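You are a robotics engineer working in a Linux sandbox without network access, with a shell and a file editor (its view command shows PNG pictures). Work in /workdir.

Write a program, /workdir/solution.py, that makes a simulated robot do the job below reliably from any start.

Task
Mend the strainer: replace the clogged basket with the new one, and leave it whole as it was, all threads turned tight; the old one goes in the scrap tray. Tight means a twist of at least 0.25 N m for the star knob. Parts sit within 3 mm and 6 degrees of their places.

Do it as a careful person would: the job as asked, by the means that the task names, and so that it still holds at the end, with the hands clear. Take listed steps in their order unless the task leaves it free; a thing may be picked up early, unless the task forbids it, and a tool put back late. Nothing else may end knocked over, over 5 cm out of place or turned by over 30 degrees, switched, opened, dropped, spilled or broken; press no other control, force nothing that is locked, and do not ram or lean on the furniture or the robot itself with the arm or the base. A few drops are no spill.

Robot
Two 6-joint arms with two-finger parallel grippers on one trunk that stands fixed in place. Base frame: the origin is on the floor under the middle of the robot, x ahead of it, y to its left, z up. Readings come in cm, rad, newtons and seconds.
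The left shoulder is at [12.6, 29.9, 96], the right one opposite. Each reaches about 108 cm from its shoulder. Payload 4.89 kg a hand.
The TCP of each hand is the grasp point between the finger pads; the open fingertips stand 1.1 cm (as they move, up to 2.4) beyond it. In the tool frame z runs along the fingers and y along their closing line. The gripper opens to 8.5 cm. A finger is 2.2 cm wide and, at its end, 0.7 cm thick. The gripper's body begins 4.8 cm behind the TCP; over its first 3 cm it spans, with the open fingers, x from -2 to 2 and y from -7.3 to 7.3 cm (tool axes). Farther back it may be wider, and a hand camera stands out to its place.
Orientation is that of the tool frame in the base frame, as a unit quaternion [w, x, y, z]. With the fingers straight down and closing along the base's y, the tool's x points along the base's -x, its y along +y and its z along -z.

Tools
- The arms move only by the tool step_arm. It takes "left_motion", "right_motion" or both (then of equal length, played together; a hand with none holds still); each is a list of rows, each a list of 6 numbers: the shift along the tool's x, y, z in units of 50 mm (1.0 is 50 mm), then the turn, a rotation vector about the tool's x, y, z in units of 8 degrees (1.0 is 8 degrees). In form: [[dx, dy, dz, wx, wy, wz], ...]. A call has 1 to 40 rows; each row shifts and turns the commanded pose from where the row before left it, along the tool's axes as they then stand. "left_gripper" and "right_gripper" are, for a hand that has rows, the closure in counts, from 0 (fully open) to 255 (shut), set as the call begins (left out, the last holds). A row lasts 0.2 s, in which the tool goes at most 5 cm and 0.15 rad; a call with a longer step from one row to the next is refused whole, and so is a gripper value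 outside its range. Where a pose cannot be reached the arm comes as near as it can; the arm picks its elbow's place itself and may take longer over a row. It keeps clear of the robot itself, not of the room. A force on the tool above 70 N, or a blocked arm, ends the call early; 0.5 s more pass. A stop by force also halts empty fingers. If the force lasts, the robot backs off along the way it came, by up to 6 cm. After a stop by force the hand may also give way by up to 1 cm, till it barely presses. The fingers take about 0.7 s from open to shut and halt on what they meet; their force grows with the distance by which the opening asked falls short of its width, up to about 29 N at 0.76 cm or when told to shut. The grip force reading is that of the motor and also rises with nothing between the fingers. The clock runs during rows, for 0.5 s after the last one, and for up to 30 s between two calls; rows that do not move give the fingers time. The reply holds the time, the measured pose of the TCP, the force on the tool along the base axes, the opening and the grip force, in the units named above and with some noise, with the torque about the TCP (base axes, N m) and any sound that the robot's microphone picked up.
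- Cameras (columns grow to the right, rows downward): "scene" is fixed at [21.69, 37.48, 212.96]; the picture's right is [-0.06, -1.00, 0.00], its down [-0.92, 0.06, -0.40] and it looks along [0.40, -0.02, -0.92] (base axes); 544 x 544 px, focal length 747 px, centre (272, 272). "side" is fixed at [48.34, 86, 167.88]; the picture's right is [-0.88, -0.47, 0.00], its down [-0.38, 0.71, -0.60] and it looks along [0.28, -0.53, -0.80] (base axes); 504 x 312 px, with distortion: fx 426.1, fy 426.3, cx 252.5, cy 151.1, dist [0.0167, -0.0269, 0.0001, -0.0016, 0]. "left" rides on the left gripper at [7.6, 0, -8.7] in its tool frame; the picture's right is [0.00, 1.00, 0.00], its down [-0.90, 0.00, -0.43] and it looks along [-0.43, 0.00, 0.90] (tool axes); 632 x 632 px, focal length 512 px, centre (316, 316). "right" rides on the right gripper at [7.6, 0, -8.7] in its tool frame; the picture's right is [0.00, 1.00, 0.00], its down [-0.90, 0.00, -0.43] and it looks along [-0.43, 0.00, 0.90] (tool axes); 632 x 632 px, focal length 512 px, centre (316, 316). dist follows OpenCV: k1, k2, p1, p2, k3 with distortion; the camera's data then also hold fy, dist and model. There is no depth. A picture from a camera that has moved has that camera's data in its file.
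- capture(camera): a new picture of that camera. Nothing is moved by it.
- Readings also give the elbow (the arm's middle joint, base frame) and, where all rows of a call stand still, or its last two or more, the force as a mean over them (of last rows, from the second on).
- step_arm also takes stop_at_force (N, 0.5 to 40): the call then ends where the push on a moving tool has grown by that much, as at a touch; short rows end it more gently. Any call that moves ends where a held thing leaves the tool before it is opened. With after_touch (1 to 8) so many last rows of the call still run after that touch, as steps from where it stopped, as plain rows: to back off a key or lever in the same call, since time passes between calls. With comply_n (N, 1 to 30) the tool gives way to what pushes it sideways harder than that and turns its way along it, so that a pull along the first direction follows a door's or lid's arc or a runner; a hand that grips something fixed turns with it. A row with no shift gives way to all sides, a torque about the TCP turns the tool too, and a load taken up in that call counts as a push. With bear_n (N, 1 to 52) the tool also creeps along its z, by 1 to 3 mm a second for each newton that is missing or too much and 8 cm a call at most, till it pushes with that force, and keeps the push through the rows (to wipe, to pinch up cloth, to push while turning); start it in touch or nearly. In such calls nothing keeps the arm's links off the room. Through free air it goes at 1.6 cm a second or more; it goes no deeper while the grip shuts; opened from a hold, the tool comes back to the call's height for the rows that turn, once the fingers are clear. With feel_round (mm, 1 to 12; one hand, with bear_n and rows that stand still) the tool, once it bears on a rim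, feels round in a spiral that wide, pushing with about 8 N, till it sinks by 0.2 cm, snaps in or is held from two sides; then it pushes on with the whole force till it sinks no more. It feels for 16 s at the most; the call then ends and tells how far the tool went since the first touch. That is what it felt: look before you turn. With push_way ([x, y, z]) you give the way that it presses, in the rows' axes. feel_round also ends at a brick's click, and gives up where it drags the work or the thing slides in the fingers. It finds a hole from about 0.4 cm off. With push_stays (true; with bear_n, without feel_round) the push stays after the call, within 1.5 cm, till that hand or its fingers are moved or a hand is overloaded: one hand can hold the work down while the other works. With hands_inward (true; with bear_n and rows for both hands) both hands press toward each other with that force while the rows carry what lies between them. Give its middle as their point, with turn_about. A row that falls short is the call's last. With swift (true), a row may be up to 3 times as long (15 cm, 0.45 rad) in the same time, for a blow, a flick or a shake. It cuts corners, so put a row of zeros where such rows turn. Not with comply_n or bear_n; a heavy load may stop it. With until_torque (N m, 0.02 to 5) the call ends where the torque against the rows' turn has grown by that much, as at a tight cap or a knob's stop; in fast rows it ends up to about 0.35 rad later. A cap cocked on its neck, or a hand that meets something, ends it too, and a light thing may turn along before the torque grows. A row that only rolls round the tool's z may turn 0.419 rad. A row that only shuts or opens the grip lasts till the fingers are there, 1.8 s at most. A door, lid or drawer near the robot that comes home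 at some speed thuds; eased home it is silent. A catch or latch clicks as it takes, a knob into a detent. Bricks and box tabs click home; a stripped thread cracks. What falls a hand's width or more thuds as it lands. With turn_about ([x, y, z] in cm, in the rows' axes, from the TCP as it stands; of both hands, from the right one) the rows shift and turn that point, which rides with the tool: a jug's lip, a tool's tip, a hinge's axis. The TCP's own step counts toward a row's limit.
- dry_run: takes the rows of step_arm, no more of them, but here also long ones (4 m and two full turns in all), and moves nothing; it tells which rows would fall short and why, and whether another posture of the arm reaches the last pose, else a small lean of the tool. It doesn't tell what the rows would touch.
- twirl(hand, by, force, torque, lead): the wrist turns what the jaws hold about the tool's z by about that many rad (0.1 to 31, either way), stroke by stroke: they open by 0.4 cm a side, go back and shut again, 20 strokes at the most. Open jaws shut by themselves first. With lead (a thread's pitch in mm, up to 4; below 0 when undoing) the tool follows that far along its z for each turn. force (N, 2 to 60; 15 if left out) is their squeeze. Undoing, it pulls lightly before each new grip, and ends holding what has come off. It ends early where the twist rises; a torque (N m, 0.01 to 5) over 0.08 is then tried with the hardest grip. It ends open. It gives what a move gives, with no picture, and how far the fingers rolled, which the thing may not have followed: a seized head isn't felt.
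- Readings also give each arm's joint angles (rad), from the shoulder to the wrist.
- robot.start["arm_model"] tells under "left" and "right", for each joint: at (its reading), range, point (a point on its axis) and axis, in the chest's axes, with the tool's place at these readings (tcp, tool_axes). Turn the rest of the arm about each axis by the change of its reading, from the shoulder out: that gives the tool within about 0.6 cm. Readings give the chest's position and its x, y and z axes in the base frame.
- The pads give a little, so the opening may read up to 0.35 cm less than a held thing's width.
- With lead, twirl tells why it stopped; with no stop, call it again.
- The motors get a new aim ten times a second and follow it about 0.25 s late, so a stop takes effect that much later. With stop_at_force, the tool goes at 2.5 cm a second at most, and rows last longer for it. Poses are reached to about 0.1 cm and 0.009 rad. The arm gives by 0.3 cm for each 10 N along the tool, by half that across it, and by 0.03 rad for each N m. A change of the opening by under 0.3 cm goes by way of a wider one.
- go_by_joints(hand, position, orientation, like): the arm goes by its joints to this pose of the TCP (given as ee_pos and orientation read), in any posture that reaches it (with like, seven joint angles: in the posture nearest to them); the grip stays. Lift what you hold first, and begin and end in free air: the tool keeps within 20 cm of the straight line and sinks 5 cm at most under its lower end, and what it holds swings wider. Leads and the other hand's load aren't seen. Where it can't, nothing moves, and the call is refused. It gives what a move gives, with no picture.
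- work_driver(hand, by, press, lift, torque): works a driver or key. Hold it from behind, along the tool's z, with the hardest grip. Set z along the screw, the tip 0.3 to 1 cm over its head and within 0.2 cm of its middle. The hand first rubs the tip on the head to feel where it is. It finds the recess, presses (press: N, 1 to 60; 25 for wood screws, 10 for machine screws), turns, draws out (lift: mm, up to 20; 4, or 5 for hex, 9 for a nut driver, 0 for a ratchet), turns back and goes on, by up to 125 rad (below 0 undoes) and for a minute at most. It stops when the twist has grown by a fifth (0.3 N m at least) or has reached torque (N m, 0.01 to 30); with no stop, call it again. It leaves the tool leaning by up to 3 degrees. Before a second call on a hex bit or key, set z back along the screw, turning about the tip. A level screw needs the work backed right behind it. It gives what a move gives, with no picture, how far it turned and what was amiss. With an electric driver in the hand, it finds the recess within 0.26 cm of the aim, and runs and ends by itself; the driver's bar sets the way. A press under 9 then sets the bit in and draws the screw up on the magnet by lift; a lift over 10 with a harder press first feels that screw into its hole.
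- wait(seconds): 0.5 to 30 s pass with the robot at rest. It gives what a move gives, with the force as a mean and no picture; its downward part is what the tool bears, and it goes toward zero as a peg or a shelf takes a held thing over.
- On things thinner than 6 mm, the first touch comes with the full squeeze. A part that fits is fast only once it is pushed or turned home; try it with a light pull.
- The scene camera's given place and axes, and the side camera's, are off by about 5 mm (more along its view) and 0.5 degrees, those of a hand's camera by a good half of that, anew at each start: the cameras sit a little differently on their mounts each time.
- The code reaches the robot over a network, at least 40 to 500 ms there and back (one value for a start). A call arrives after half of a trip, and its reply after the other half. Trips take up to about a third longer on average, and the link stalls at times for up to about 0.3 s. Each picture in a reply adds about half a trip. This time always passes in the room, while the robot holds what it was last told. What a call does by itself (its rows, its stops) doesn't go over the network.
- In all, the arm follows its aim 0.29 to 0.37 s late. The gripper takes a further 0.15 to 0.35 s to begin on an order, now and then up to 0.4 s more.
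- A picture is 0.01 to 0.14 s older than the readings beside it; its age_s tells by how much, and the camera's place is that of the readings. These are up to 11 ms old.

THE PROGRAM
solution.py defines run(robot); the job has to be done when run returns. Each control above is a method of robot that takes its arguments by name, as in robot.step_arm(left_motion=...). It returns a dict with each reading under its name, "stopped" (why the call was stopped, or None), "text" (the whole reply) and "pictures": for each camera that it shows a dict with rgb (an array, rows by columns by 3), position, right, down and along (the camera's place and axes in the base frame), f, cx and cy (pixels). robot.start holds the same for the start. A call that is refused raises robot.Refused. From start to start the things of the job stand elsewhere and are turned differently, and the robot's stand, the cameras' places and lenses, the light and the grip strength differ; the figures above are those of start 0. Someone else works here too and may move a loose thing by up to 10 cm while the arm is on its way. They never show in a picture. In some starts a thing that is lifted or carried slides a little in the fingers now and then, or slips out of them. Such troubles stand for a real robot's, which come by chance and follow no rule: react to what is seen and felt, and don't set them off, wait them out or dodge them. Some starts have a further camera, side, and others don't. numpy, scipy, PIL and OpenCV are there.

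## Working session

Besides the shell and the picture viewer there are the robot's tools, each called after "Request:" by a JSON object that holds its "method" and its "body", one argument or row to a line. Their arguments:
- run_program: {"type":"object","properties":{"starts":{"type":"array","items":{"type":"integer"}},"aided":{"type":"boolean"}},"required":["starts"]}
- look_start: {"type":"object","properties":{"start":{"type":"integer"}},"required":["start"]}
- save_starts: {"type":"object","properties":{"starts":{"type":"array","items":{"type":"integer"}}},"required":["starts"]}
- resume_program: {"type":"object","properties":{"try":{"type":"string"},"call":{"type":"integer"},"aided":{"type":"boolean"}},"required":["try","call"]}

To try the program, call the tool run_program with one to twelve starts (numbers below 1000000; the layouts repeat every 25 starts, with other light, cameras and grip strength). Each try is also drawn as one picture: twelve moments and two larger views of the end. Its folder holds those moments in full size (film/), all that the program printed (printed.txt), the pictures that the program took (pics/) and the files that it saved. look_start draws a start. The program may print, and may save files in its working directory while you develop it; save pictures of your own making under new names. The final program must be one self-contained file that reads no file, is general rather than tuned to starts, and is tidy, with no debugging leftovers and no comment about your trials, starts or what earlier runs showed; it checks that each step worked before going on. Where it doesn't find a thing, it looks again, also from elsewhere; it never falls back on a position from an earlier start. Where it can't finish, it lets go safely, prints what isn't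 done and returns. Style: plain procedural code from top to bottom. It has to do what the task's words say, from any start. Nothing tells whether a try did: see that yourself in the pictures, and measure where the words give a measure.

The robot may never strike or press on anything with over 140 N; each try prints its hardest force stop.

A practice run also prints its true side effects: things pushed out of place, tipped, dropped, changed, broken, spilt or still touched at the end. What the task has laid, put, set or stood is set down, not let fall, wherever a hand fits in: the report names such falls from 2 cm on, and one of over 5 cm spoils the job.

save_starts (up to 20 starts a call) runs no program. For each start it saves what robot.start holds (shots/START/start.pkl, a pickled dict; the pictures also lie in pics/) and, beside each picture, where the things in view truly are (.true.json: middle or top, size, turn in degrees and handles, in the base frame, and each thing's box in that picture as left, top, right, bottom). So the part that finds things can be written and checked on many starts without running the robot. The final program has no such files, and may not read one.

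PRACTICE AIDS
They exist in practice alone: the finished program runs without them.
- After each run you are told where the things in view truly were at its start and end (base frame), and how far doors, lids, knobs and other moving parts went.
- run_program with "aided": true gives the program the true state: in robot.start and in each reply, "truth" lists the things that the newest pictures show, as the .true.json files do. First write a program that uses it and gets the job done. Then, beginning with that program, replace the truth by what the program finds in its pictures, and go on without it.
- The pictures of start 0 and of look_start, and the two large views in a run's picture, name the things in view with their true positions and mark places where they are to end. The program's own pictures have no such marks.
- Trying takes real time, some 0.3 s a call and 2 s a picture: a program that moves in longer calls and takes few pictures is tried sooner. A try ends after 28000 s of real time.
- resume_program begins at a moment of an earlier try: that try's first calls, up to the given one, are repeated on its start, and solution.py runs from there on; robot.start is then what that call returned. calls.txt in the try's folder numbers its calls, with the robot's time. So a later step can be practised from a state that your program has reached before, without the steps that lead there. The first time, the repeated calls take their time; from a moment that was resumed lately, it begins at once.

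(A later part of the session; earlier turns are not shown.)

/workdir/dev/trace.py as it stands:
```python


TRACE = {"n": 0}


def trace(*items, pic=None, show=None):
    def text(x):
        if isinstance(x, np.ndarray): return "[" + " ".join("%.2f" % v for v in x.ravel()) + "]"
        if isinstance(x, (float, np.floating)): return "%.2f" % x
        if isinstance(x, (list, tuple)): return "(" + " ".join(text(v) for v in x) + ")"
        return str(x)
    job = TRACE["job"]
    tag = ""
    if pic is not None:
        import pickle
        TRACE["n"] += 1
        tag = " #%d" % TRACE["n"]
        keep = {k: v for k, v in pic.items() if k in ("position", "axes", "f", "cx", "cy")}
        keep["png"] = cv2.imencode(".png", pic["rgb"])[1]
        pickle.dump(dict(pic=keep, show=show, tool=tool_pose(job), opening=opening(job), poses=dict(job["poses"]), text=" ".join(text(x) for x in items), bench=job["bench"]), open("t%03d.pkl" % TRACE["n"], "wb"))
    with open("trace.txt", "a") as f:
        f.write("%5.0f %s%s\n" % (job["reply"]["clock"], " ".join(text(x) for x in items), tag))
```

```bash
cd /workdir/dev; ls -la; wc -l part1.py part2.py trace.py; cat part1.py
```

```text
total 184
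drwxr-xr-x 2 agent agent  4096 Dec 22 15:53 .
drwxr-xr-x 7 agent agent  4096 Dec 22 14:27 ..
-rw-r--r-- 1 agent agent  7109 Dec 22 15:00 aided.py
-rw-r--r-- 1 agent agent  1948 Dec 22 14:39 base.py
-rw-r--r-- 1 agent agent  1404 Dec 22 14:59 coarse.py
-rw-r--r-- 1 agent agent   653 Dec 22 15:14 ds.py
-rw-r--r-- 1 agent agent  5298 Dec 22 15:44 geo.py
-rw-r--r-- 1 agent agent   433 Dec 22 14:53 io_.py
-rw-r--r-- 1 agent agent 18274 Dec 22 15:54 part1.py
-rw-r--r-- 1 agent agent 34149 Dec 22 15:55 part2.py
-rw-r--r-- 1 agent agent   439 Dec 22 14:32 sheet.py
-rw-r--r-- 1 agent agent 53413 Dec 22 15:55 sol.py
-rw-r--r-- 1 agent agent   990 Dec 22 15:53 trace.py
-rw-r--r-- 1 agent agent  1834 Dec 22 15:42 tst.py
-rw-r--r-- 1 agent agent  2229 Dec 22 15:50 tst2.py
-rw-r--r-- 1 agent agent  3042 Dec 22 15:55 tst3.py
-rw-r--r-- 1 agent agent  9883 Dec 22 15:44 vis.py
  394 part1.py
  741 part2.py
   22 trace.py
 1157 total
"""Mends the strainer: knob off, lid off, clogged basket into the scrap tray, new basket in, lid on, knob tight.

Lengths are in cm and angles in degrees. A pose is a pair (position, axes). A part's position is the middle of
its foot, and its z axis points to its top. Parts are found by fitting their outlines to the edges in a picture.
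RuntimeError marks a setback, after which the step is tried anew; LookupError marks a step that can't be done.
"""
import cv2
import numpy as np
from scipy import ndimage
from scipy.spatial.transform import Rotation

UP = np.array([0.0, 0.0, 1.0])
LEVEL = np.eye(3)

# Outlines of the turned shapes, as (radius, height).
BASKET = [(0.9, 0), (2.71, 0), (2.71, 5.7), (2.71, 6.88), (2.44, 6.9), (2.44, 0.3), (0.9, 0.3)]
OUTLINE = {
    "knob": [(0.4, 0), (0.95, 0), (0.95, 1.6), (2.0, 1.6), (2.0, 2.7), (1.84, 2.9), (0, 2.9), (0, 1.5), (0.4, 1.5)],
    "lid": [(3.0, 0), (3.4, 0), (3.4, 0.62), (4.2, 0.62), (4.2, 1.23), (3.5, 1.23), (3.5, 2.9), (3.1, 3.3),
            (1.6, 3.3), (1.6, 4.7), (1.5, 4.8), (0.45, 4.8), (0.45, 2.9), (3.0, 2.9)],
    "old basket": BASKET,
    "new basket": BASKET,
    "housing": [(0, 0.8), (3.8, 0.8), (3.8, 5.35), (4.2, 5.35), (4.2, 6.3), (3.6, 6.3), (3.6, 5.4), (3.0, 5.4),
                (3.0, 1.3), (0.4, 1.3), (0.4, 11.5), (0.3, 11.65), (0, 11.65)],
    "pipe": [(0.94, 3.3), (1.41, 3.3), (1.41, 6.7), (2.45, 6.7), (2.45, 7.5), (0.94, 7.5)],
}
PLATE = (6.18, 5.18, 0.7)
BOLT = (5.0, 4.0, 0.82, 0.74)
PIPE_HEIGHT = 3.27
STUD_TOP = 11.65
TRAY = (8.5, 6.5, 4.0, 0.4)

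# width, hold, tips: the width between the pads, and the heights on the part of the pads' middle and of the tips.
# seat: the height of its foot in the housing. gate: that height where it first needs to be well centred.
# rests: the leans of its axis at which it can lie on a flat surface.
BASKET_FACTS = dict(width=5.4, opening=7.2, hold=6.2, tips=5.3, seat=1.3, gate=STUD_TOP, rests=(0, 90, 180))
PART = {
    "knob": dict(width=4.35, opening=6.8, hold=2.15, tips=0.9, seat=10.5, gate=STUD_TOP, rests=(0, 54, 90, 180)),
    "lid": dict(width=3.2, opening=5.2, hold=4.05, tips=3.5, seat=5.7, gate=STUD_TOP - 2.9, rests=(0, 136.5, 180)),
    "old basket": BASKET_FACTS,
    "new basket": BASKET_FACTS,
}
PITCH = 1.25
TIGHT = 0.5
GOOD_FIT = 0.42

BENCH_GUESS = 74.0
LONGEST_STRETCH = 80.5
CELL = 0.25
GRID = np.stack(np.meshgrid(np.arange(20, 145, CELL), np.arange(-100, 105, CELL), indexing="ij"), -1)
SECTIONS = {}


# ---------------------------------------------------------------- geometry

def turn(vector):
    return Rotation.from_rotvec(np.radians(vector)).as_matrix()


def turn_vector(axes):
    return np.degrees(Rotation.from_matrix(axes).as_rotvec())


def angle_between(a, b):
    return np.degrees(np.arccos(np.clip(np.dot(a, b), -1, 1)))


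def compose(outer, inner):
    return outer[0] + outer[1] @ inner[0], outer[1] @ inner[1]


def inverse(pose):
    return -pose[1].T @ pose[0], pose[1].T


def raised(pose, height):
    return pose[0] + height * UP, pose[1]


def backed(pose, distance):
    return pose[0] - distance * pose[1][:, 2], pose[1]


def apart(a, b):
    return np.hypot(a[0] - b[0], a[1] - b[1])


def lattice(*ranges):
    return np.stack(np.meshgrid(*ranges, indexing="ij"), -1).reshape(-1, len(ranges)).astype(float)


def span(half, step):
    return step * np.arange(-round(half / step), round(half / step) + 1)


def middle(name, pose):
    return pose[0] + pose[1][:, 2] * max(z for _, z in OUTLINE[name]) / 2


def lean(pose):
    return angle_between(pose[1][:, 2], UP)


def extent(name, pose):
    """The heights of a part's lowest and highest points."""
    r, z = np.transpose(OUTLINE[name])
    along, across = z * pose[1][2, 2], r * np.hypot(*pose[1][:2, 2])
    return pose[0][2] + (along - across).min(), pose[0][2] + (along + across).max()


def resting(name, axes, spot):
    """The pose of a part that is turned like this and rests with its middle over the spot."""
    pose = np.zeros(3), axes
    return np.array(spot) - [*middle(name, pose)[:2], extent(name, pose)[0]], axes


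# ---------------------------------------------------------------- shapes

def lobes(angle):
    return 1 + 0.077 * np.cos(7 * angle)


def ring(centre, radius, spacing, lobed=False):
    angle = np.linspace(0, 2 * np.pi, max(10, int(2 * np.pi * radius / spacing)), endpoint=False) + [[0], [0.001]]
    r = radius * lobes(angle) if lobed else radius
    points = centre + np.stack([r * np.cos(angle), r * np.sin(angle), 0 * angle], -1)
    return points[0], points[1] - points[0]


def line(start, end, spacing):
    way = np.subtract(end, start)
    n = max(1, int(np.linalg.norm(way) / spacing))
    return start + np.outer((np.arange(n) + 0.5) / n, way), np.tile(way, (n, 1))


def shape_edges(name, eye, spacing):
    """Curves (points, tangents) along a shape's corners and, as seen from the eye, along its sides."""
    curves = []
    outline = OUTLINE[name]
    for (r, z), (next_r, next_z) in zip(outline, outline[1:] + outline[:1]):
        lobed = name == "knob" and r > 1.5
        if r > 0:
            curves.append(ring(z * UP, r, spacing, lobed))
        if r == next_r and next_z > z + 0.4 and 0 < r < np.hypot(*eye[:2]) and not lobed:
            for angle in np.arctan2(eye[1], eye[0]) + np.arccos(r / np.hypot(*eye[:2])) * np.array([-1, 1]):
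                side = r * np.array([np.cos(angle), np.sin(angle), 0])
                curves.append(line(side + z * UP, side + next_z * UP, spacing))
    if name == "housing":
        for s in (-1, 1):
            curves.append(line(np.multiply(PLATE, (s, -1, 1)), np.multiply(PLATE, (s, 1, 1)), spacing))
            curves += [ring(np.multiply(BOLT[:3], (s, t, 1)), BOLT[3], spacing / 2) for t in (-1, 1)]
            origin, axes = PIPE_HEIGHT * UP, turn([0, 90 * s, 0])
            curves += [(origin + p @ axes.T, t @ axes.T) for p, t in shape_edges("pipe", (eye - origin) @ axes, spacing)]
    return curves


def in_outline(name, radius, height):
    if name not in SECTIONS:
        section = np.zeros((650, 250), np.uint8)
        cv2.fillPoly(section, [np.int32(np.round(np.array(OUTLINE[name]) * 50) + (0, 5))], 1)
        SECTIONS[name] = cv2.erode(section, np.ones((3, 3), np.uint8)) > 0
    return SECTIONS[name][np.clip(height * 50 + 5.5, 0, 649).astype(int), np.minimum(radius * 50 + 0.5, 249).astype(int)]


def in_shape(name, points):
    x, y, z = np.moveaxis(points, -1, 0)
    radius = np.hypot(x, y)
    if name == "knob":
        radius = np.where(z > 1.55, radius / lobes(np.arctan2(y, x)), radius)
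    solid = in_outline(name, radius, z)
    if name == "housing":
        solid |= (abs(x) < PLATE[0]) & (abs(y) < PLATE[1]) & (z < PLATE[2] - 0.02)
        solid |= in_outline("pipe", np.hypot(y, z - PIPE_HEIGHT), abs(x))
    return solid


def fingertip(opening):
    """How far the fingers reach beyond the TCP."""
    return np.interp(opening, [0, 3.1, 4.3, 5.3, 6.8, 8.5], [2.4, 2.37, 2.23, 2.06, 1.7, 1.1])


# ---------------------------------------------------------------- pictures

def project(pic, points):
    d = (points - pic["position"]) @ pic["axes"]
    return d[..., :2] / np.maximum(d[..., 2:], 0.5) * pic["f"] + (pic["cx"] - 0.5, pic["cy"] - 0.5)


def sample(image, uv):
    flat = uv.reshape(-1, 2).astype(np.float32)
    padded = np.concatenate([flat, np.zeros((1000 - len(flat) % 1000, 2), np.float32)]).reshape(-1, 1000, 2)
    values = cv2.remap(image, padded, None, cv2.INTER_LINEAR)
    return values.reshape((-1,) + image.shape[2:])[:len(flat)].reshape(uv.shape[:-1] + image.shape[2:])


def prepare(raw):
    return dict(raw, position=np.array(raw["position"], float),
                axes=np.column_stack([raw["right"], raw["down"], raw["along"]]))


def remounted(pic, error):
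    return dict(pic, position=pic["position"] + pic["axes"] @ error[:3], axes=pic["axes"] @ turn(error[3:]))


def add_edges(pic, tool, opening):
    """Adds to a hand camera's picture where the fingers leave it clear, and the way that its edges run."""
    clear = np.zeros(pic["rgb"].shape[:2], np.uint8)
    clear[3:-3, 3:-3] = 1
    tip = fingertip(opening)
    for half, across, along in ((1.2, (-0.1, 1.0), (-4.2, 0.1)), (1.2, (0.3, 1.6), (-4.2, -1.5)), (2, (0.2, 3.2), (-7.5, -3.9))):
        box = lattice((-half, half), opening / 2 + np.array(across), tip + np.array(along))
        for side in (-1, 1):
            corners = project(pic, tool[0] + (box * (1, side, 1)) @ tool[1].T)
            cv2.fillConvexPoly(clear, cv2.convexHull(np.int32(corners)), 0)
    tone = np.log(cv2.GaussianBlur(pic["rgb"].astype(np.float32), (0, 0), 0.9) + 25)
    slope = (cv2.Sobel(tone, cv2.CV_32F, 1, 0) + 1j * cv2.Sobel(tone, cv2.CV_32F, 0, 1)) / 8
    doubled = (slope ** 2).mean(2)
    doubled *= clear / (abs(doubled) + 0.02 ** 2)
    field = np.float32(np.dstack([doubled.real, doubled.imag]))
    return dict(pic, clear=np.float32(clear), tone=tone, field=cv2.GaussianBlur(field, (0, 0), 2.0))


def colours(pic):
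    """Masks of wood, green, red and white, and the lightness, all measured against the bench's wood."""
    rgb = cv2.GaussianBlur(pic["rgb"].astype(np.float32), (0, 0), 0.8) + 4
    red, yellow, light = np.log(rgb[..., 0] / rgb[..., 1]), np.log(rgb[..., 1] / rgb[..., 2]), np.log(rgb.mean(2))
    wood = (red > 0.1) & (red < 0.4) & (yellow > 0.24) & (yellow < 0.55) & (light > 4)
    for _ in range(4):
        if wood.sum() < 500:
            raise RuntimeError("the bench is not in view")
        wood = (abs(red - np.median(red[wood])) < 0.05) & (abs(yellow - np.median(yellow[wood])) < 0.06) & (light > 4)
    red, yellow, light = (channel - np.median(channel[wood]) for channel in (red, yellow, light))
    return dict(wood=(abs(red) < 0.09) & (yellow > -0.09) & (yellow < 0.15) & (light > -0.8),
                green=(red < -0.33) & (yellow > -0.3), red=red > 0.7,
                white=(yellow < -0.1) & (red > -0.33) & (light > -0.3), light=light)


def top_view(pic, image, height):
    return sample(np.float32(image), project(pic, np.dstack([GRID, np.full(GRID.shape[:2], height)])))


def on_grid(plan, points):
    index = np.round((np.asarray(points)[..., :2] - GRID[0, 0]) / CELL).astype(int)
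    return plan[np.clip(index[..., 0], 0, plan.shape[0] - 1), np.clip(index[..., 1], 0, plan.shape[1] - 1)]


def distances_from(point):
    return np.hypot(GRID[..., 0] - point[0], GRID[..., 1] - point[1])


def ring_mean(plan, inner, outer):
    radius = np.hypot(*np.meshgrid(span(outer, CELL), span(outer, CELL)))
    kernel = np.float32((radius >= inner) & (radius <= outer))
    return cv2.filter2D(np.float32(plan), -1, kernel / kernel.sum())


def peaks(score, least, count):
    found = []
    while len(found) < count and score.max() > least:
        found.append(GRID[np.unravel_index(score.argmax(), score.shape)])
        score = score * (distances_from(found[-1]) > 7)
    return found


def room_in(mask):
    return ndimage.distance_transform_edt(mask) * CELL


def hull(mask):
    if not mask.any():
        return mask
    return cv2.fillConvexPoly(np.uint8(mask), cv2.convexHull(cv2.findNonZero(np.uint8(mask))), 1) > 0


def largest(mask):
    labels, _ = ndimage.label(mask)
    return mask & (labels == np.bincount(labels.ravel(), mask.ravel()).argmax())


# ---------------------------------------------------------------- fitting shapes to pictures

def visible_edges(pic, name, pose, spacing, others):
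    """The edge points and tangents, in the part's own frame, that neither it, the others nor the fingers hide."""
    curves = shape_edges(name, (pic["position"] - pose[0]) @ pose[1], spacing)
    points, tangents = (np.concatenate(c) for c in zip(*curves))
    world = pose[0] + points @ pose[1].T
    keep = np.flatnonzero(sample(pic["clear"], project(pic, world)) > 0.5)
    steps = np.float32(np.r_[np.arange(0.06, 7, 0.13), np.arange(7, 13, 0.4)])[:, None]
    for other, (p, R) in [(name, pose)] + [(n, q) for n, q in others.items() if n != name and apart(q[0], pose[0]) < 13]:
        start = np.float32((world[keep] - p) @ R)
        ray = np.float32((pic["position"] - p) @ R) - start
        ray /= np.linalg.norm(ray, axis=1, keepdims=True)
        keep = keep[~in_shape(other, start[:, None] + steps * ray[:, None]).any(1)]
    return points[keep], tangents[keep] / np.linalg.norm(tangents[keep], axis=1, keepdims=True)


def edges_in_picture(pic, pose, points, tangents):
    uv = project(pic, pose[0] + points @ pose[1].T)
    along = project(pic, pose[0] + (points + 0.01 * tangents) @ pose[1].T) - uv
    return uv, along[:, ::-1] * (1, -1) / (np.linalg.norm(along, axis=1, keepdims=True) + 1e-9)


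def best_shift(pic, name, pose, shifts, others):
    """The score and the pose at that one of the shifts where most edges lie along the part's."""
    points, tangents = visible_edges(pic, name, pose, 0.35, others)
    nx, ny = edges_in_picture(pic, pose, points, tangents)[1].T
    field = sample(pic["field"], project(pic, pose[0] + points @ pose[1].T + shifts[:, None]))
    scores = (field[..., 0] @ (nx ** 2 - ny ** 2) + field[..., 1] @ (2 * nx * ny)) / (len(points) + 30)
    return scores.max(), (pose[0] + shifts[scores.argmax()], pose[1])


def match_edges(pic, name, pose, reach, others):
    """For each edge point of the part, the picture's edge within so many pixels, and how distinct that is."""
    points, tangents = visible_edges(pic, name, pose, 0.2, others)
    uv, normals = edges_in_picture(pic, pose, points, tangents)
    steps = span(reach + 1.5, 0.5)
    across, along = uv[:, None] + steps[:, None] * normals[:, None], (normals[:, ::-1] * (1, -1))[:, None]
    tone = sum(sample(pic["tone"], across + k * along) for k in (-2, -1, 0, 1, 2)) / 5
    slope = np.linalg.norm(tone[:, 2:] - tone[:, :-2], axis=-1) / np.sqrt(3)
    before, here, after = slope[:, :-2], slope[:, 1:-1], slope[:, 2:]
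    is_edge = (here > before) & (here >= after)
    offsets = is_edge * (steps[2:-2] + 0.25 * (before - after) / np.minimum(before - 2 * here + after, -1e-9))
    strength = is_edge * here ** 2 / (here ** 2 + 0.015 ** 2)
    best = np.arange(len(uv)), (strength * np.sqrt(here) * np.exp(-(steps[2:-2] / reach) ** 2)).argmax(1)
    return points, uv + offsets[best][:, None] * normals, normals, strength[best]


def refine(pics, name, pose, spread, others, frame=LEVEL, seen=None):
    """Fits a pose to the edges in the pictures; returns the fit's quality, the pose and the cameras' error.

    spread tells how far the part may be shifted (3) and turned (3) in the frame, and spun on its axis (1).
    Six more let the camera sit off on its mount. seen may give the pose at which each picture shows the part.
    """
    spread = np.array(spread, float)
    free = np.flatnonzero(spread)
    centre = middle(name, pose)

    def state(x):
        T = frame @ turn(x[3:6]) @ frame.T
        moved = centre + T @ (pose[0] - centre) + frame @ x[:3], T @ pose[1] @ turn(x[6] * UP)
        return moved, [remounted(pic, x[7:]) for pic in pics] if len(x) > 7 else pics

    def errors(x):
        (p, R), views = state(x)
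        return np.concatenate([((project(pic, p + points @ R.T) - targets) * normals).sum(1)
                               for pic, (points, targets, normals, _) in zip(views, matches)])

    x = np.zeros(len(spread))
    for reach in (5, 4, 3, 2.5, 2):
        moved, views = state(x)
        first = seen is not None and not x.any()
        matches = [match_edges(pic, name, seen[i] if first else moved, reach, others) for i, pic in enumerate(views)]
        strength = np.concatenate([match[3] for match in matches])
        for scale in (20, 10, 5, 2.5, 1.5) if first else (0.3 * reach,) * 3:
            error = errors(x)
            slopes = np.column_stack([100 * (errors(x + 0.01 * spread * (np.arange(len(x)) == i)) - error) for i in free])
            weight = 0.2 * strength / (1 + (error / scale) ** 2)
            x[free] -= spread[free] * np.linalg.solve(slopes.T @ (weight[:, None] * slopes) + np.eye(len(free)),
                                                      slopes.T @ (weight * error) + x[free] / spread[free])
    return (strength * np.exp(-(errors(x) / 1.2) ** 2)).sum() / (len(strength) + 15), state(x)[0], x[7:]


def fit(pic, name, guesses, shifts, spread, others, frame=LEVEL, count=3):
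    """Tries all guesses at all shifts and refines the best few; returns (quality, pose) pairs, best first."""
    rough = sorted((best_shift(pic, name, guess, shifts, others) for guess in guesses), key=lambda r: -r[0])
    return sorted((refine([pic], name, pose, spread, others, frame)[:2] for _, pose in rough[:count]), key=lambda r: -r[0])


def spins(name, pose, step=6.5):
    return [(pose[0], pose[1] @ turn(spin * UP)) for spin in (np.arange(0, 51, step) if name == "knob" else [0])]


def fit_near(pic, name, pose, reach, heights, others):
    guesses = [raised(guess, height) for guess in spins(name, pose) for height in heights]
    shifts = lattice(span(reach, 0.13), span(reach, 0.13), [0])
    return fit(pic, name, guesses, shifts, (0.5, 0.5, 0.2, 2, 2, 5, 5 * (name == "knob")), others)[0]


def fit_held(pic, name, tool, grip, others):
    """The pads keep a part centred between them, but it may slide along them and swing about their closing line."""
    hold = PART[name]["hold"] * UP
    pivot = grip[0] + grip[1] @ hold
    swung = [turn([0, swing, 0]) @ grip[1] for swing in span(15, 5)]
    guesses = [guess for axes in swung for guess in spins(name, compose(tool, (pivot - axes @ hold, axes)))]
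    shifts = lattice(span(1.0, 0.08), span(0.1, 0.1), 0.4 + span(1.1, 0.1)) @ tool[1].T
    return fit(pic, name, guesses, shifts, (0.3, 0.1, 0.3, 1, 4, 1, 5 * (name == "knob")), others, tool[1], 4)[0]


def fit_anywhere(pic, name, spots, rests, others):
    """Searches 8 cm squares round the spots for a part that rests there at one of these leans."""
    attitudes = [turn(yaw * UP) @ turn([0, rest, 0]) for rest in rests for yaw in (range(0, 360, 12) if rest % 180 else [0])]
    guesses = [guess for axes in attitudes for spot in spots for guess in spins(name, resting(name, axes, spot), 13)]
    shifts = lattice(span(4, 0.25), span(4, 0.25), [0])
    return fit(pic, name, guesses, shifts, (0.5, 0.5, 0.3, 3, 3, 6, 7 * (name == "knob")), others, count=10)
```

```bash
cd /workdir/dev; sed -n 1,420p part2.py
```

```text
# ---------------------------------------------------------------- the arm

def tool_axes(yaw, tilt=0):
    """The fingers point down, tilted towards the yaw; they close level and across it."""
    return turn(yaw * UP) @ turn([0, 180 - tilt, 0])


def tool_pose(job):
    reply, hand = job["reply"], job["hand"]
    return np.array(reply[hand + "_ee_pos"]), Rotation.from_quat(np.roll(reply[hand + "_orientation"], -1)).as_matrix()


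def opening(job):
    return job["reply"][job["hand"] + "_opening"]


def shoulder(job, hand=None):
    return np.add(job["reply"]["chest position"], job["robot"].start["arm_model"][hand or job["hand"]]["point"][0])


def heading(job, point):
    """The yaw of the arm's plane when the wrist, which lies 13.3 cm beside that plane, is over the point."""
    base = shoulder(job)
    aside = np.sign(base[1]) * np.arcsin(13.3 / max(apart(point, base), 14))
    return np.degrees(np.arctan2(point[1] - base[1], point[0] - base[0]) + aside)


def wrist_joints(job, pose):
    """The last three joints of the arm, from the tool to the forearm's end."""
    last = backed(pose, 24.2)[0]
    across = turn(heading(job, last) * UP)[:, 1]
    link = np.cross(pose[1][:, 2], across)
    before = last - 10 * link / np.linalg.norm(link)
    return np.array([last, before, before + 13.3 * np.sign(shoulder(job)[1]) * across])


def in_reach(job, pose):
    return 32 < np.linalg.norm(wrist_joints(job, pose)[2] - shoulder(job)) < LONGEST_STRETCH


def drawn_in(job, pose):
    """The pose, brought towards the shoulder until the arm reaches it."""
    inward = -turn(heading(job, pose[0]) * UP)[:, 0]
    nearer = [(pose[0] + distance * inward, pose[1]) for distance in np.arange(0, 25, 0.5)]
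    return next((p for p in nearer if in_reach(job, p)), pose)


def clearance(job, pose, width, heights):
    """How far the fingers, the hand, its camera and the wrist stay above the things on the bench."""
    tip, half = fingertip(width), width / 2
    fingers = np.vstack([lattice((-1.1, 1.1), (half, half + 0.8), [tip]), lattice((-1.3, 1.3), [half + 1.8], [tip - 3]),
                         lattice((-2, 2), (0, half + 3.1), (-4.8, -7.8))])
    body = np.vstack([ring(z * UP, 4.5, 2.5)[0] for z in (-9, -14, -19)] + [lattice((6.5, 10), (-3, 0, 3), (-11, -7.3))])
    points = pose[0] + np.vstack([fingers, fingers * (1, -1, 1), body]) @ pose[1].T
    wrist = (wrist_joints(job, pose)[:, None] + lattice(span(5, 5), span(5, 5), [-6])).reshape(-1, 3)
    points = np.vstack([points, wrist])
    return (points[:, 2] - on_grid(heights, points)).min()


def usable(job, pose, width, heights):
    return in_reach(job, pose) and clearance(job, pose, width, heights) > 0.1


def rows_between(job, start, end, step):
    """Rows of step_arm along a straight line. The yaw goes the way round that the wrist's range allows."""
    yaws, rests = [], []
    for p, R in (start, end):
        ahead = heading(job, p)
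        yaws.append(ahead + (np.degrees(np.arctan2(-R[0, 1], R[1, 1])) - ahead + 180) % 360 - 180)
        rests.append(turn(-yaws[-1] * UP) @ R)
    swing, tip = yaws[1] - yaws[0], turn_vector(rests[1] @ rests[0].T)
    n = 1 + int(max(np.linalg.norm(end[0] - start[0]) / step, np.hypot(swing, np.linalg.norm(tip)) / 7))
    axes = [turn((yaws[0] + k / n * swing) * UP) @ turn(k / n * tip) @ rests[0] for k in range(n + 1)]
    return [np.r_[a.T @ (end[0] - start[0]) / n / 5, turn_vector(a.T @ b) / 8].tolist() for a, b in zip(axes, axes[1:])]


def take_reply(job, reply):
    job["reply"] = reply
    stopped = reply["stopped"] or ""
    if stopped:
        job["aim"] = tool_pose(job)
    if job["held"] and ("left the tool" in stopped or opening(job) < PART[job["held"]]["width"] - 0.8):
        job["poses"][job["held"]] = compose(tool_pose(job), job["grip"])
        job["held"], job["dropped"] = None, True
        raise RuntimeError("it slipped out of the fingers")
    return stopped


def move(job, *poses, step=3.0, width=None, **options):
    """Moves through the poses and comes to rest. Tells whether a touch, if one is felt for, ended the move."""
    rows, hand = [], job["hand"]
    for pose in poses:
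        rows += rows_between(job, job["aim"], pose, step) + [[0.0] * 6] * 2
        job["aim"] = pose
    if width is not None:
        options[hand + "_gripper"] = int(np.interp(width, [0, 4.58, 7.24, 8.5], [255, 120, 40, 0]))
    rows = rows or [[0.0] * 6]
    for first in range(0, len(rows), 40):
        stopped = take_reply(job, job["robot"].step_arm(**{hand + "_motion": rows[first:first + 40]}, **options))
        if "as much as was asked" in stopped:
            return True
        if stopped:
            raise RuntimeError(stopped)
    return False


def settle(job, pose, tolerance):
    """Works off the play in the joints, until the measured pose is the wanted one."""
    for _ in range(6):
        p, R = tool_pose(job)
        shift, twist = pose[0] - p, turn_vector(pose[1] @ R.T)
        if apart(pose[0], p) < tolerance and abs(shift[2]) < 0.12 and np.linalg.norm(twist) < 0.5:
            return
        job["aim"] = pose[0] - 0.8 * shift, turn(-0.8 * twist) @ pose[1]
        move(job, pose, step=1.0)


def travel_height(job, axes):
    """The height of the TCP at which the hand, or what it holds, passes over everything on the bench."""
    if not job["held"]:
        return job["bench"] + 18
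    low = extent(job["held"], compose((np.zeros(3), axes), job["grip"]))[0]
    return job["bench"] + STUD_TOP + 1.1 - min(low, -3)


def travel(job, pose, width=None):
    """Goes to the pose: straight if it is close by, else up, across and down."""
    start = job["aim"]
    way = []
    if apart(start[0], pose[0]) > 2.5 or np.linalg.norm(turn_vector(start[1].T @ pose[1])) > 12:
        height = max(travel_height(job, start[1]), travel_height(job, pose[1]))
        way = [drawn_in(job, raised(end, height - end[0][2])) for end in (start, pose) if end[0][2] < height - 0.3]
    move(job, *way, pose, step=2.0 if job["held"] else 3.0, width=width)


def go_to_rest(job):
    travel(job, (shoulder(job) + (36, 0, 14), tool_axes(0)))


def use_hand(job, hand):
    job["hand"] = hand
    job["aim"] = tool_pose(job)


def hand_picture(job):
    raw = job["robot"].capture(camera=job["hand"])["pictures"][job["hand"]]
    return add_edges(remounted(prepare(raw), job["mount"]), tool_pose(job), opening(job))


def look_at(job, point, distance, swing=0, least_tilt=0, width=None):
    """Points the fingers at the point from so far away, as upright as the arm can, and takes a picture."""
    heights = height_map(job)
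    for tilt in range(least_tilt, 65, 5):
        for yaw in heading(job, point) + swing + np.array([0, 25, -25, 50, -50]):
            pose = backed((np.array(point), tool_axes(yaw, tilt)), distance)
            if usable(job, pose, 8.5, heights):
                travel(job, pose, width)
                return hand_picture(job)
    raise RuntimeError("the hand can't get to look there")


# ---------------------------------------------------------------- the bench

def overview(job, camera):
    raw = job["robot"].capture(camera=camera)["pictures"][camera]
    return dict(prepare(raw), **colours(raw))


def fixed_cameras(job):
    return [camera for camera in ("scene", "side") if camera in job["robot"].start["pictures"]]


def housing_spots(pic, bench):
    """Green patches with bare wood all round; the drawings on the card have none."""
    green = ring_mean(top_view(pic, pic["green"], bench + 2.5), 3.5, 6.5)
    return peaks(green * ring_mean(top_view(pic, pic["wood"], bench + 1), 10.5, 13), 0.1, 3)


def map_bench(job, pic, spot):
    """Notes the bench's extent, its bare wood, and the height of the card that stands on it."""
    wood = ndimage.binary_opening(top_view(pic, pic["wood"], job["bench"]) > 0.5, iterations=2)
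    wood = ndimage.binary_closing(wood, iterations=2)
    labels, _ = ndimage.label(wood)
    wood &= labels == np.bincount(labels.ravel(), (wood & (distances_from(spot) < 18)).ravel()).argmax()
    bench = hull(wood)
    white = ndimage.binary_closing((top_view(pic, pic["white"], job["bench"]) > 0.5) & bench, iterations=4)
    core = hull(largest(room_in(ndimage.binary_fill_holes(white)) > 4))
    card = hull((room_in(~core) < np.where(bench, 5, 16)) & ~wood & core.any()) & ~wood
    job.update(wood=wood, area=bench & ~card, card=card * np.minimum(4 + 2.2 * room_in(~wood), 28))


def tray_in(job, pic):
    """The tray's pose and whether all of it is in view, or None."""
    red = job["area"] & np.all([top_view(pic, pic["red"], job["bench"] + z) > 0.5 for z in (1, TRAY[2])], 0)
    red = largest(ndimage.binary_closing(ndimage.binary_opening(red), iterations=2))
    if red.sum() * CELL ** 2 < 25:
        return None
    centre, size, yaw = cv2.minAreaRect(np.float32(GRID[red]))
    whole = abs(max(size) - 2 * TRAY[0]) < 2 and abs(min(size) - 2 * TRAY[1]) < 2
    return (np.array([*centre, job["bench"] + TRAY[3]]), turn((yaw + 90 * (size[1] > size[0])) * UP)), whole


def over_tray(job, points, margin):
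    local = (np.asarray(points)[..., :2] - job["tray"][0][:2]) @ job["tray"][1][:2, :2]
    return (abs(local) < np.add(TRAY[:2], margin)).all(-1)


def height_map(job, without=None):
    """The height of the known things over each cell of the grid."""
    bench = job["bench"]
    heights = bench + job["card"]
    if job["tray"] is not None:
        heights = np.maximum(heights, bench + TRAY[2] * (over_tray(job, GRID, 0.8) & ~over_tray(job, GRID, -1.2)))
        heights = np.maximum(heights, bench + TRAY[3] * over_tray(job, GRID, 0))
    for name, pose in job["poses"].items():
        if name == "housing":
            x, y = np.moveaxis(abs((GRID - pose[0][:2]) @ pose[1][:2, :2]), -1, 0)
            for covered, height in (((x < 6.5) & (y < 5.5), 0.8), ((x < 8) & (y < 2.9), 5.75), (np.hypot(x, y) < 4.6, 6.3)):
                heights = np.maximum(heights, bench + height * covered)
        elif name not in (without, job["held"]):
            radius = max(r for r, _ in OUTLINE[name]) + 0.5 + 1.8 * abs(np.sin(np.radians(lean(pose))))
            heights = np.maximum(heights, extent(name, pose)[1] * (distances_from(middle(name, pose)) < radius))
    return heights


def free_spots(job):
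    """Roomy spots of bare bench in easy reach and near the housing, best first."""
    free = job["wood"] & (height_map(job) < job["bench"] + 0.1)
    for spot in job["taken"]:
        free &= distances_from(spot) > 4
    room = room_in(free)
    reach = distances_from(shoulder(job))
    score = 200 + 4 * np.minimum(room, 11) - distances_from(job["poses"]["housing"][0]) - 2 * np.maximum(reach - 76, 0)
    return [np.array([*spot, job["bench"]]) for spot in peaks(score * (room > 6) * (reach > 50) * (reach < 86), 0, 12)]


def stray_spots(job, pic, name):
    """Where a fixed camera shows something that isn't bare bench or a known thing, the most likely spot first."""
    first = job["overviews"].setdefault(tuple(pic["position"]), pic)
    odd = top_view(pic, ~pic["wood"] | (abs(pic["light"] - first["light"]) > 0.3), job["bench"]) > 0.5
    heights = height_map(job, name) - job["bench"]
    slant = (pic["position"][:2] - GRID) / (pic["position"][2] - job["bench"])
    hidden = np.any([on_grid(heights, GRID + z * slant) > z + 0.1 for z in range(14)], 0)
    odd &= room_in(job["area"] & ~hidden) > 1.5
    score = ring_mean(odd, 0, 2.6) * (1 - ring_mean(odd, 5.5, 7.5))
    if name in job["poses"]:
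        score *= 0.5 + 0.5 * np.exp(-distances_from(job["poses"][name][0]) / 20)
    return [np.array([*(spot + PART[name]["hold"] * on_grid(slant, spot)), job["bench"]]) for spot in peaks(score, 0.15, 4)]


def sweep_spots(job, near):
    """Spots from which the hand's camera covers the bench in reach, nearest first."""
    spots = lattice(np.arange(40, 120, 14), np.arange(-90, 100, 14), [job["bench"]])
    spots = [spot for spot in spots[on_grid(job["area"], spots)] if 40 < apart(spot, shoulder(job)) < 105]
    return sorted(spots, key=lambda spot: apart(spot, near))


# ---------------------------------------------------------------- finding things

def seat(job, name):
    return raised(job["poses"]["housing"], PART[name]["seat"])


def assembled(job, pose):
    job["bench"] = pose[0][2]
    job["poses"] = {"housing": pose}
    job["poses"].update({name: seat(job, name) for name in ("old basket", "lid", "knob")})


def measure_housing(job, spot):
    """Finds the housing near the spot and views it from five sides, which also calibrates the hand's camera."""
    pic = look_at(job, [*spot, job["bench"] + 13], 14)
    guesses = [(np.array([*spot, job["bench"] + height]), turn(yaw * UP)) for yaw in range(0, 180, 6) for height in span(2, 2)]
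    cover = {name: (np.array([*spot, job["bench"] + PART[name]["seat"]]), LEVEL) for name in ("lid", "knob")}
    quality, pose = fit(pic, "housing", guesses, lattice(span(4.5, 0.3), span(4.5, 0.3), [0]), (1, 1, 1.5, 0, 0, 0, 4), cover, count=6)[0]
    if quality < GOOD_FIT - 0.1:
        return False
    assembled(job, pose)
    pics, seen = [], []
    for swing, tilt, distance in ((None, 0, 0), (80, 0, 9), (0, 30, 9), (-80, 0, 9), (0, 0, 7)):
        if swing is not None:
            pic = look_at(job, pose[0] + 13 * UP, distance, swing, tilt)
        quality, shown = fit(pic, "housing", [raised(pose, height) for height in span(0.8, 0.4)],
                             lattice(span(1.6, 0.13), span(1.6, 0.13), [0]), (0.5, 0.5, 0.5, 1, 1, 1, 0), job["poses"])[0]
        if quality > GOOD_FIT:
            pics.append(pic)
            seen.append(shown)
    if len(pics) < 4:
        return False
    quality, pose, mount = refine(pics, "housing", pose, (1, 1, 1, 0, 0, 0, 3) + (0.4,) * 3 + (0.5,) * 3, job["poses"], seen=seen)
    trace("calib", len(pics), quality, pose[0], mount)
    if quality < GOOD_FIT:
        return False
    job["mount"] = job["mount"] + mount
    assembled(job, pose)
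    return True


def survey(job):
    """Clears the cameras' view, maps the bench, chooses the arm nearer to the housing and measures the housing."""
    for hand in ("left", "right"):
        use_hand(job, hand)
        go_to_rest(job)
    for camera in fixed_cameras(job) * 2:
        pic = overview(job, camera)
        for spot in housing_spots(pic, job["bench"]):
            use_hand(job, min(("left", "right"), key=lambda hand: apart(spot, shoulder(job, hand))))
            map_bench(job, pic, spot)
            if measure_housing(job, spot):
                job["tray"] = (tray_in(job, pic) or [None])[0]
                job["overviews"][tuple(pic["position"])] = pic
                for stray in stray_spots(job, pic, "new basket")[:1]:
                    job["poses"]["new basket"] = stray, LEVEL
                return
            go_to_rest(job)
    raise LookupError("the housing wasn't found")


def places_to_look(job, name, near):
    """Where it was last, from three sides; then what the fixed cameras show; then all over the bench."""
    if near is not None:
        for swing in (0, 70, -70):
            yield np.array([near[0], near[1], job["bench"]]), swing
    for camera in fixed_cameras(job):
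        go_to_rest(job)
        pic = overview(job, camera)
        spots = [tray[0] for tray, _ in filter(None, [tray_in(job, pic)])] if name == "tray" else stray_spots(job, pic, name)
        yield from ((spot, 0) for spot in spots)
    if job["tray"] is not None:
        yield job["tray"][0], 0
    yield from ((spot, 0) for spot in sweep_spots(job, job["poses"]["housing"][0] if near is None else near))


def find_tray(job):
    for spot, swing in places_to_look(job, "tray", job["tray"] and job["tray"][0]):
        for _ in range(3):
            try:
                pic = look_at(job, spot, 26, swing)
                found = tray_in(job, dict(pic, **colours(pic)))
            except RuntimeError:
                break
            if found is None:
                break
            job["tray"], spot = found[0], found[0][0]
            if found[1]:
                return
    raise LookupError("the scrap tray wasn't found")


def on_stud(job, pose):
    return apart(pose[0], job["poses"]["housing"][0]) < 1.5 and lean(pose) < 35


def recognise(job, pic, name, guess):
    """The part's pose if the picture shows it near the guess, else None."""
    reach, heights = (1.2, span(0.8, 0.4)) if on_stud(job, guess) else (3.5, [0])
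    quality, pose = fit_near(pic, name, guess, reach, heights, job["poses"])
    trace("near", name, quality, pose[0], lean(pose), pic=pic, show=(name, pose))
    if quality < GOOD_FIT:
        return None
    job["poses"][name] = pose
    return pose


def look_closely(job, name, guess):
    top = np.array([*middle(name, guess)[:2], extent(name, guess)[1]])
    pic = look_at(job, top, 9, width=PART[name]["opening"] if on_stud(job, guess) else 8.5)
    return recognise(job, pic, name, guess)


def sightings(job, pic, name, spot):
    """Poses at which the picture may show the part: on the housing, or resting on the bench round the spot."""
    found = []
    if apart(spot, job["poses"]["housing"][0]) < 15:
        site = seat(job, name)
        found.append(fit_near(pic, name, site, 1.2, np.arange(0, 1.3 if name == "knob" else 3.5, 0.4), job["poses"]))
    spots = spot + lattice(span(8, 8), span(8, 8), [0])
    found += fit_anywhere(pic, name, spots, [0], job["poses"])
    if max(quality for quality, _ in found) < GOOD_FIT + 0.1:
        found += fit_anywhere(pic, name, spots, PART[name]["rests"][1:], job["poses"])
    others = [middle(n, pose) for n, pose in job["poses"].items() if n not in (name, "housing") and not on_stud(job, pose)]
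    found = [(quality, pose) for quality, pose in found if quality > GOOD_FIT - 0.1 and on_grid(job["area"], pose[0])
             and all(apart(middle(name, pose), other) > 3 for other in others)]
    trace("wide", name, [(q, p[0], lean(p)) for q, p in sorted(found, key=lambda f: -f[0])[:2]], pic=pic)
    return [pose for _, pose in sorted(found, key=lambda f: -f[0])[:2]]


def find(job, name):
    """The part's pose, as seen from close by."""
    last = job["poses"].get(name)
    if last is not None and not job["dropped"]:
        try:
            pose = look_closely(job, name, last)
            if pose is not None:
                return pose
        except RuntimeError:
            pass
    job["dropped"] = False
    job["poses"].pop(name, None)
    for spot, swing in places_to_look(job, name, last and middle(name, last)):
        try:
            for guess in sightings(job, look_at(job, spot, 24, swing, width=8.5), name, spot):
                pose = look_closely(job, name, guess)
                if pose is not None:
                    return pose
        except RuntimeError:
            continue
    raise LookupError(f"the {name} wasn't found")


# ---------------------------------------------------------------- taking and setting down

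def righting_tilt(grip):
    """The tilt of the tool at which a part held like this stands upright."""
    return np.degrees(np.arctan2(-grip[1][0, 2], -grip[1][2, 2]))


def holding_pose(name, grip, spot, yaw, rest=0):
```

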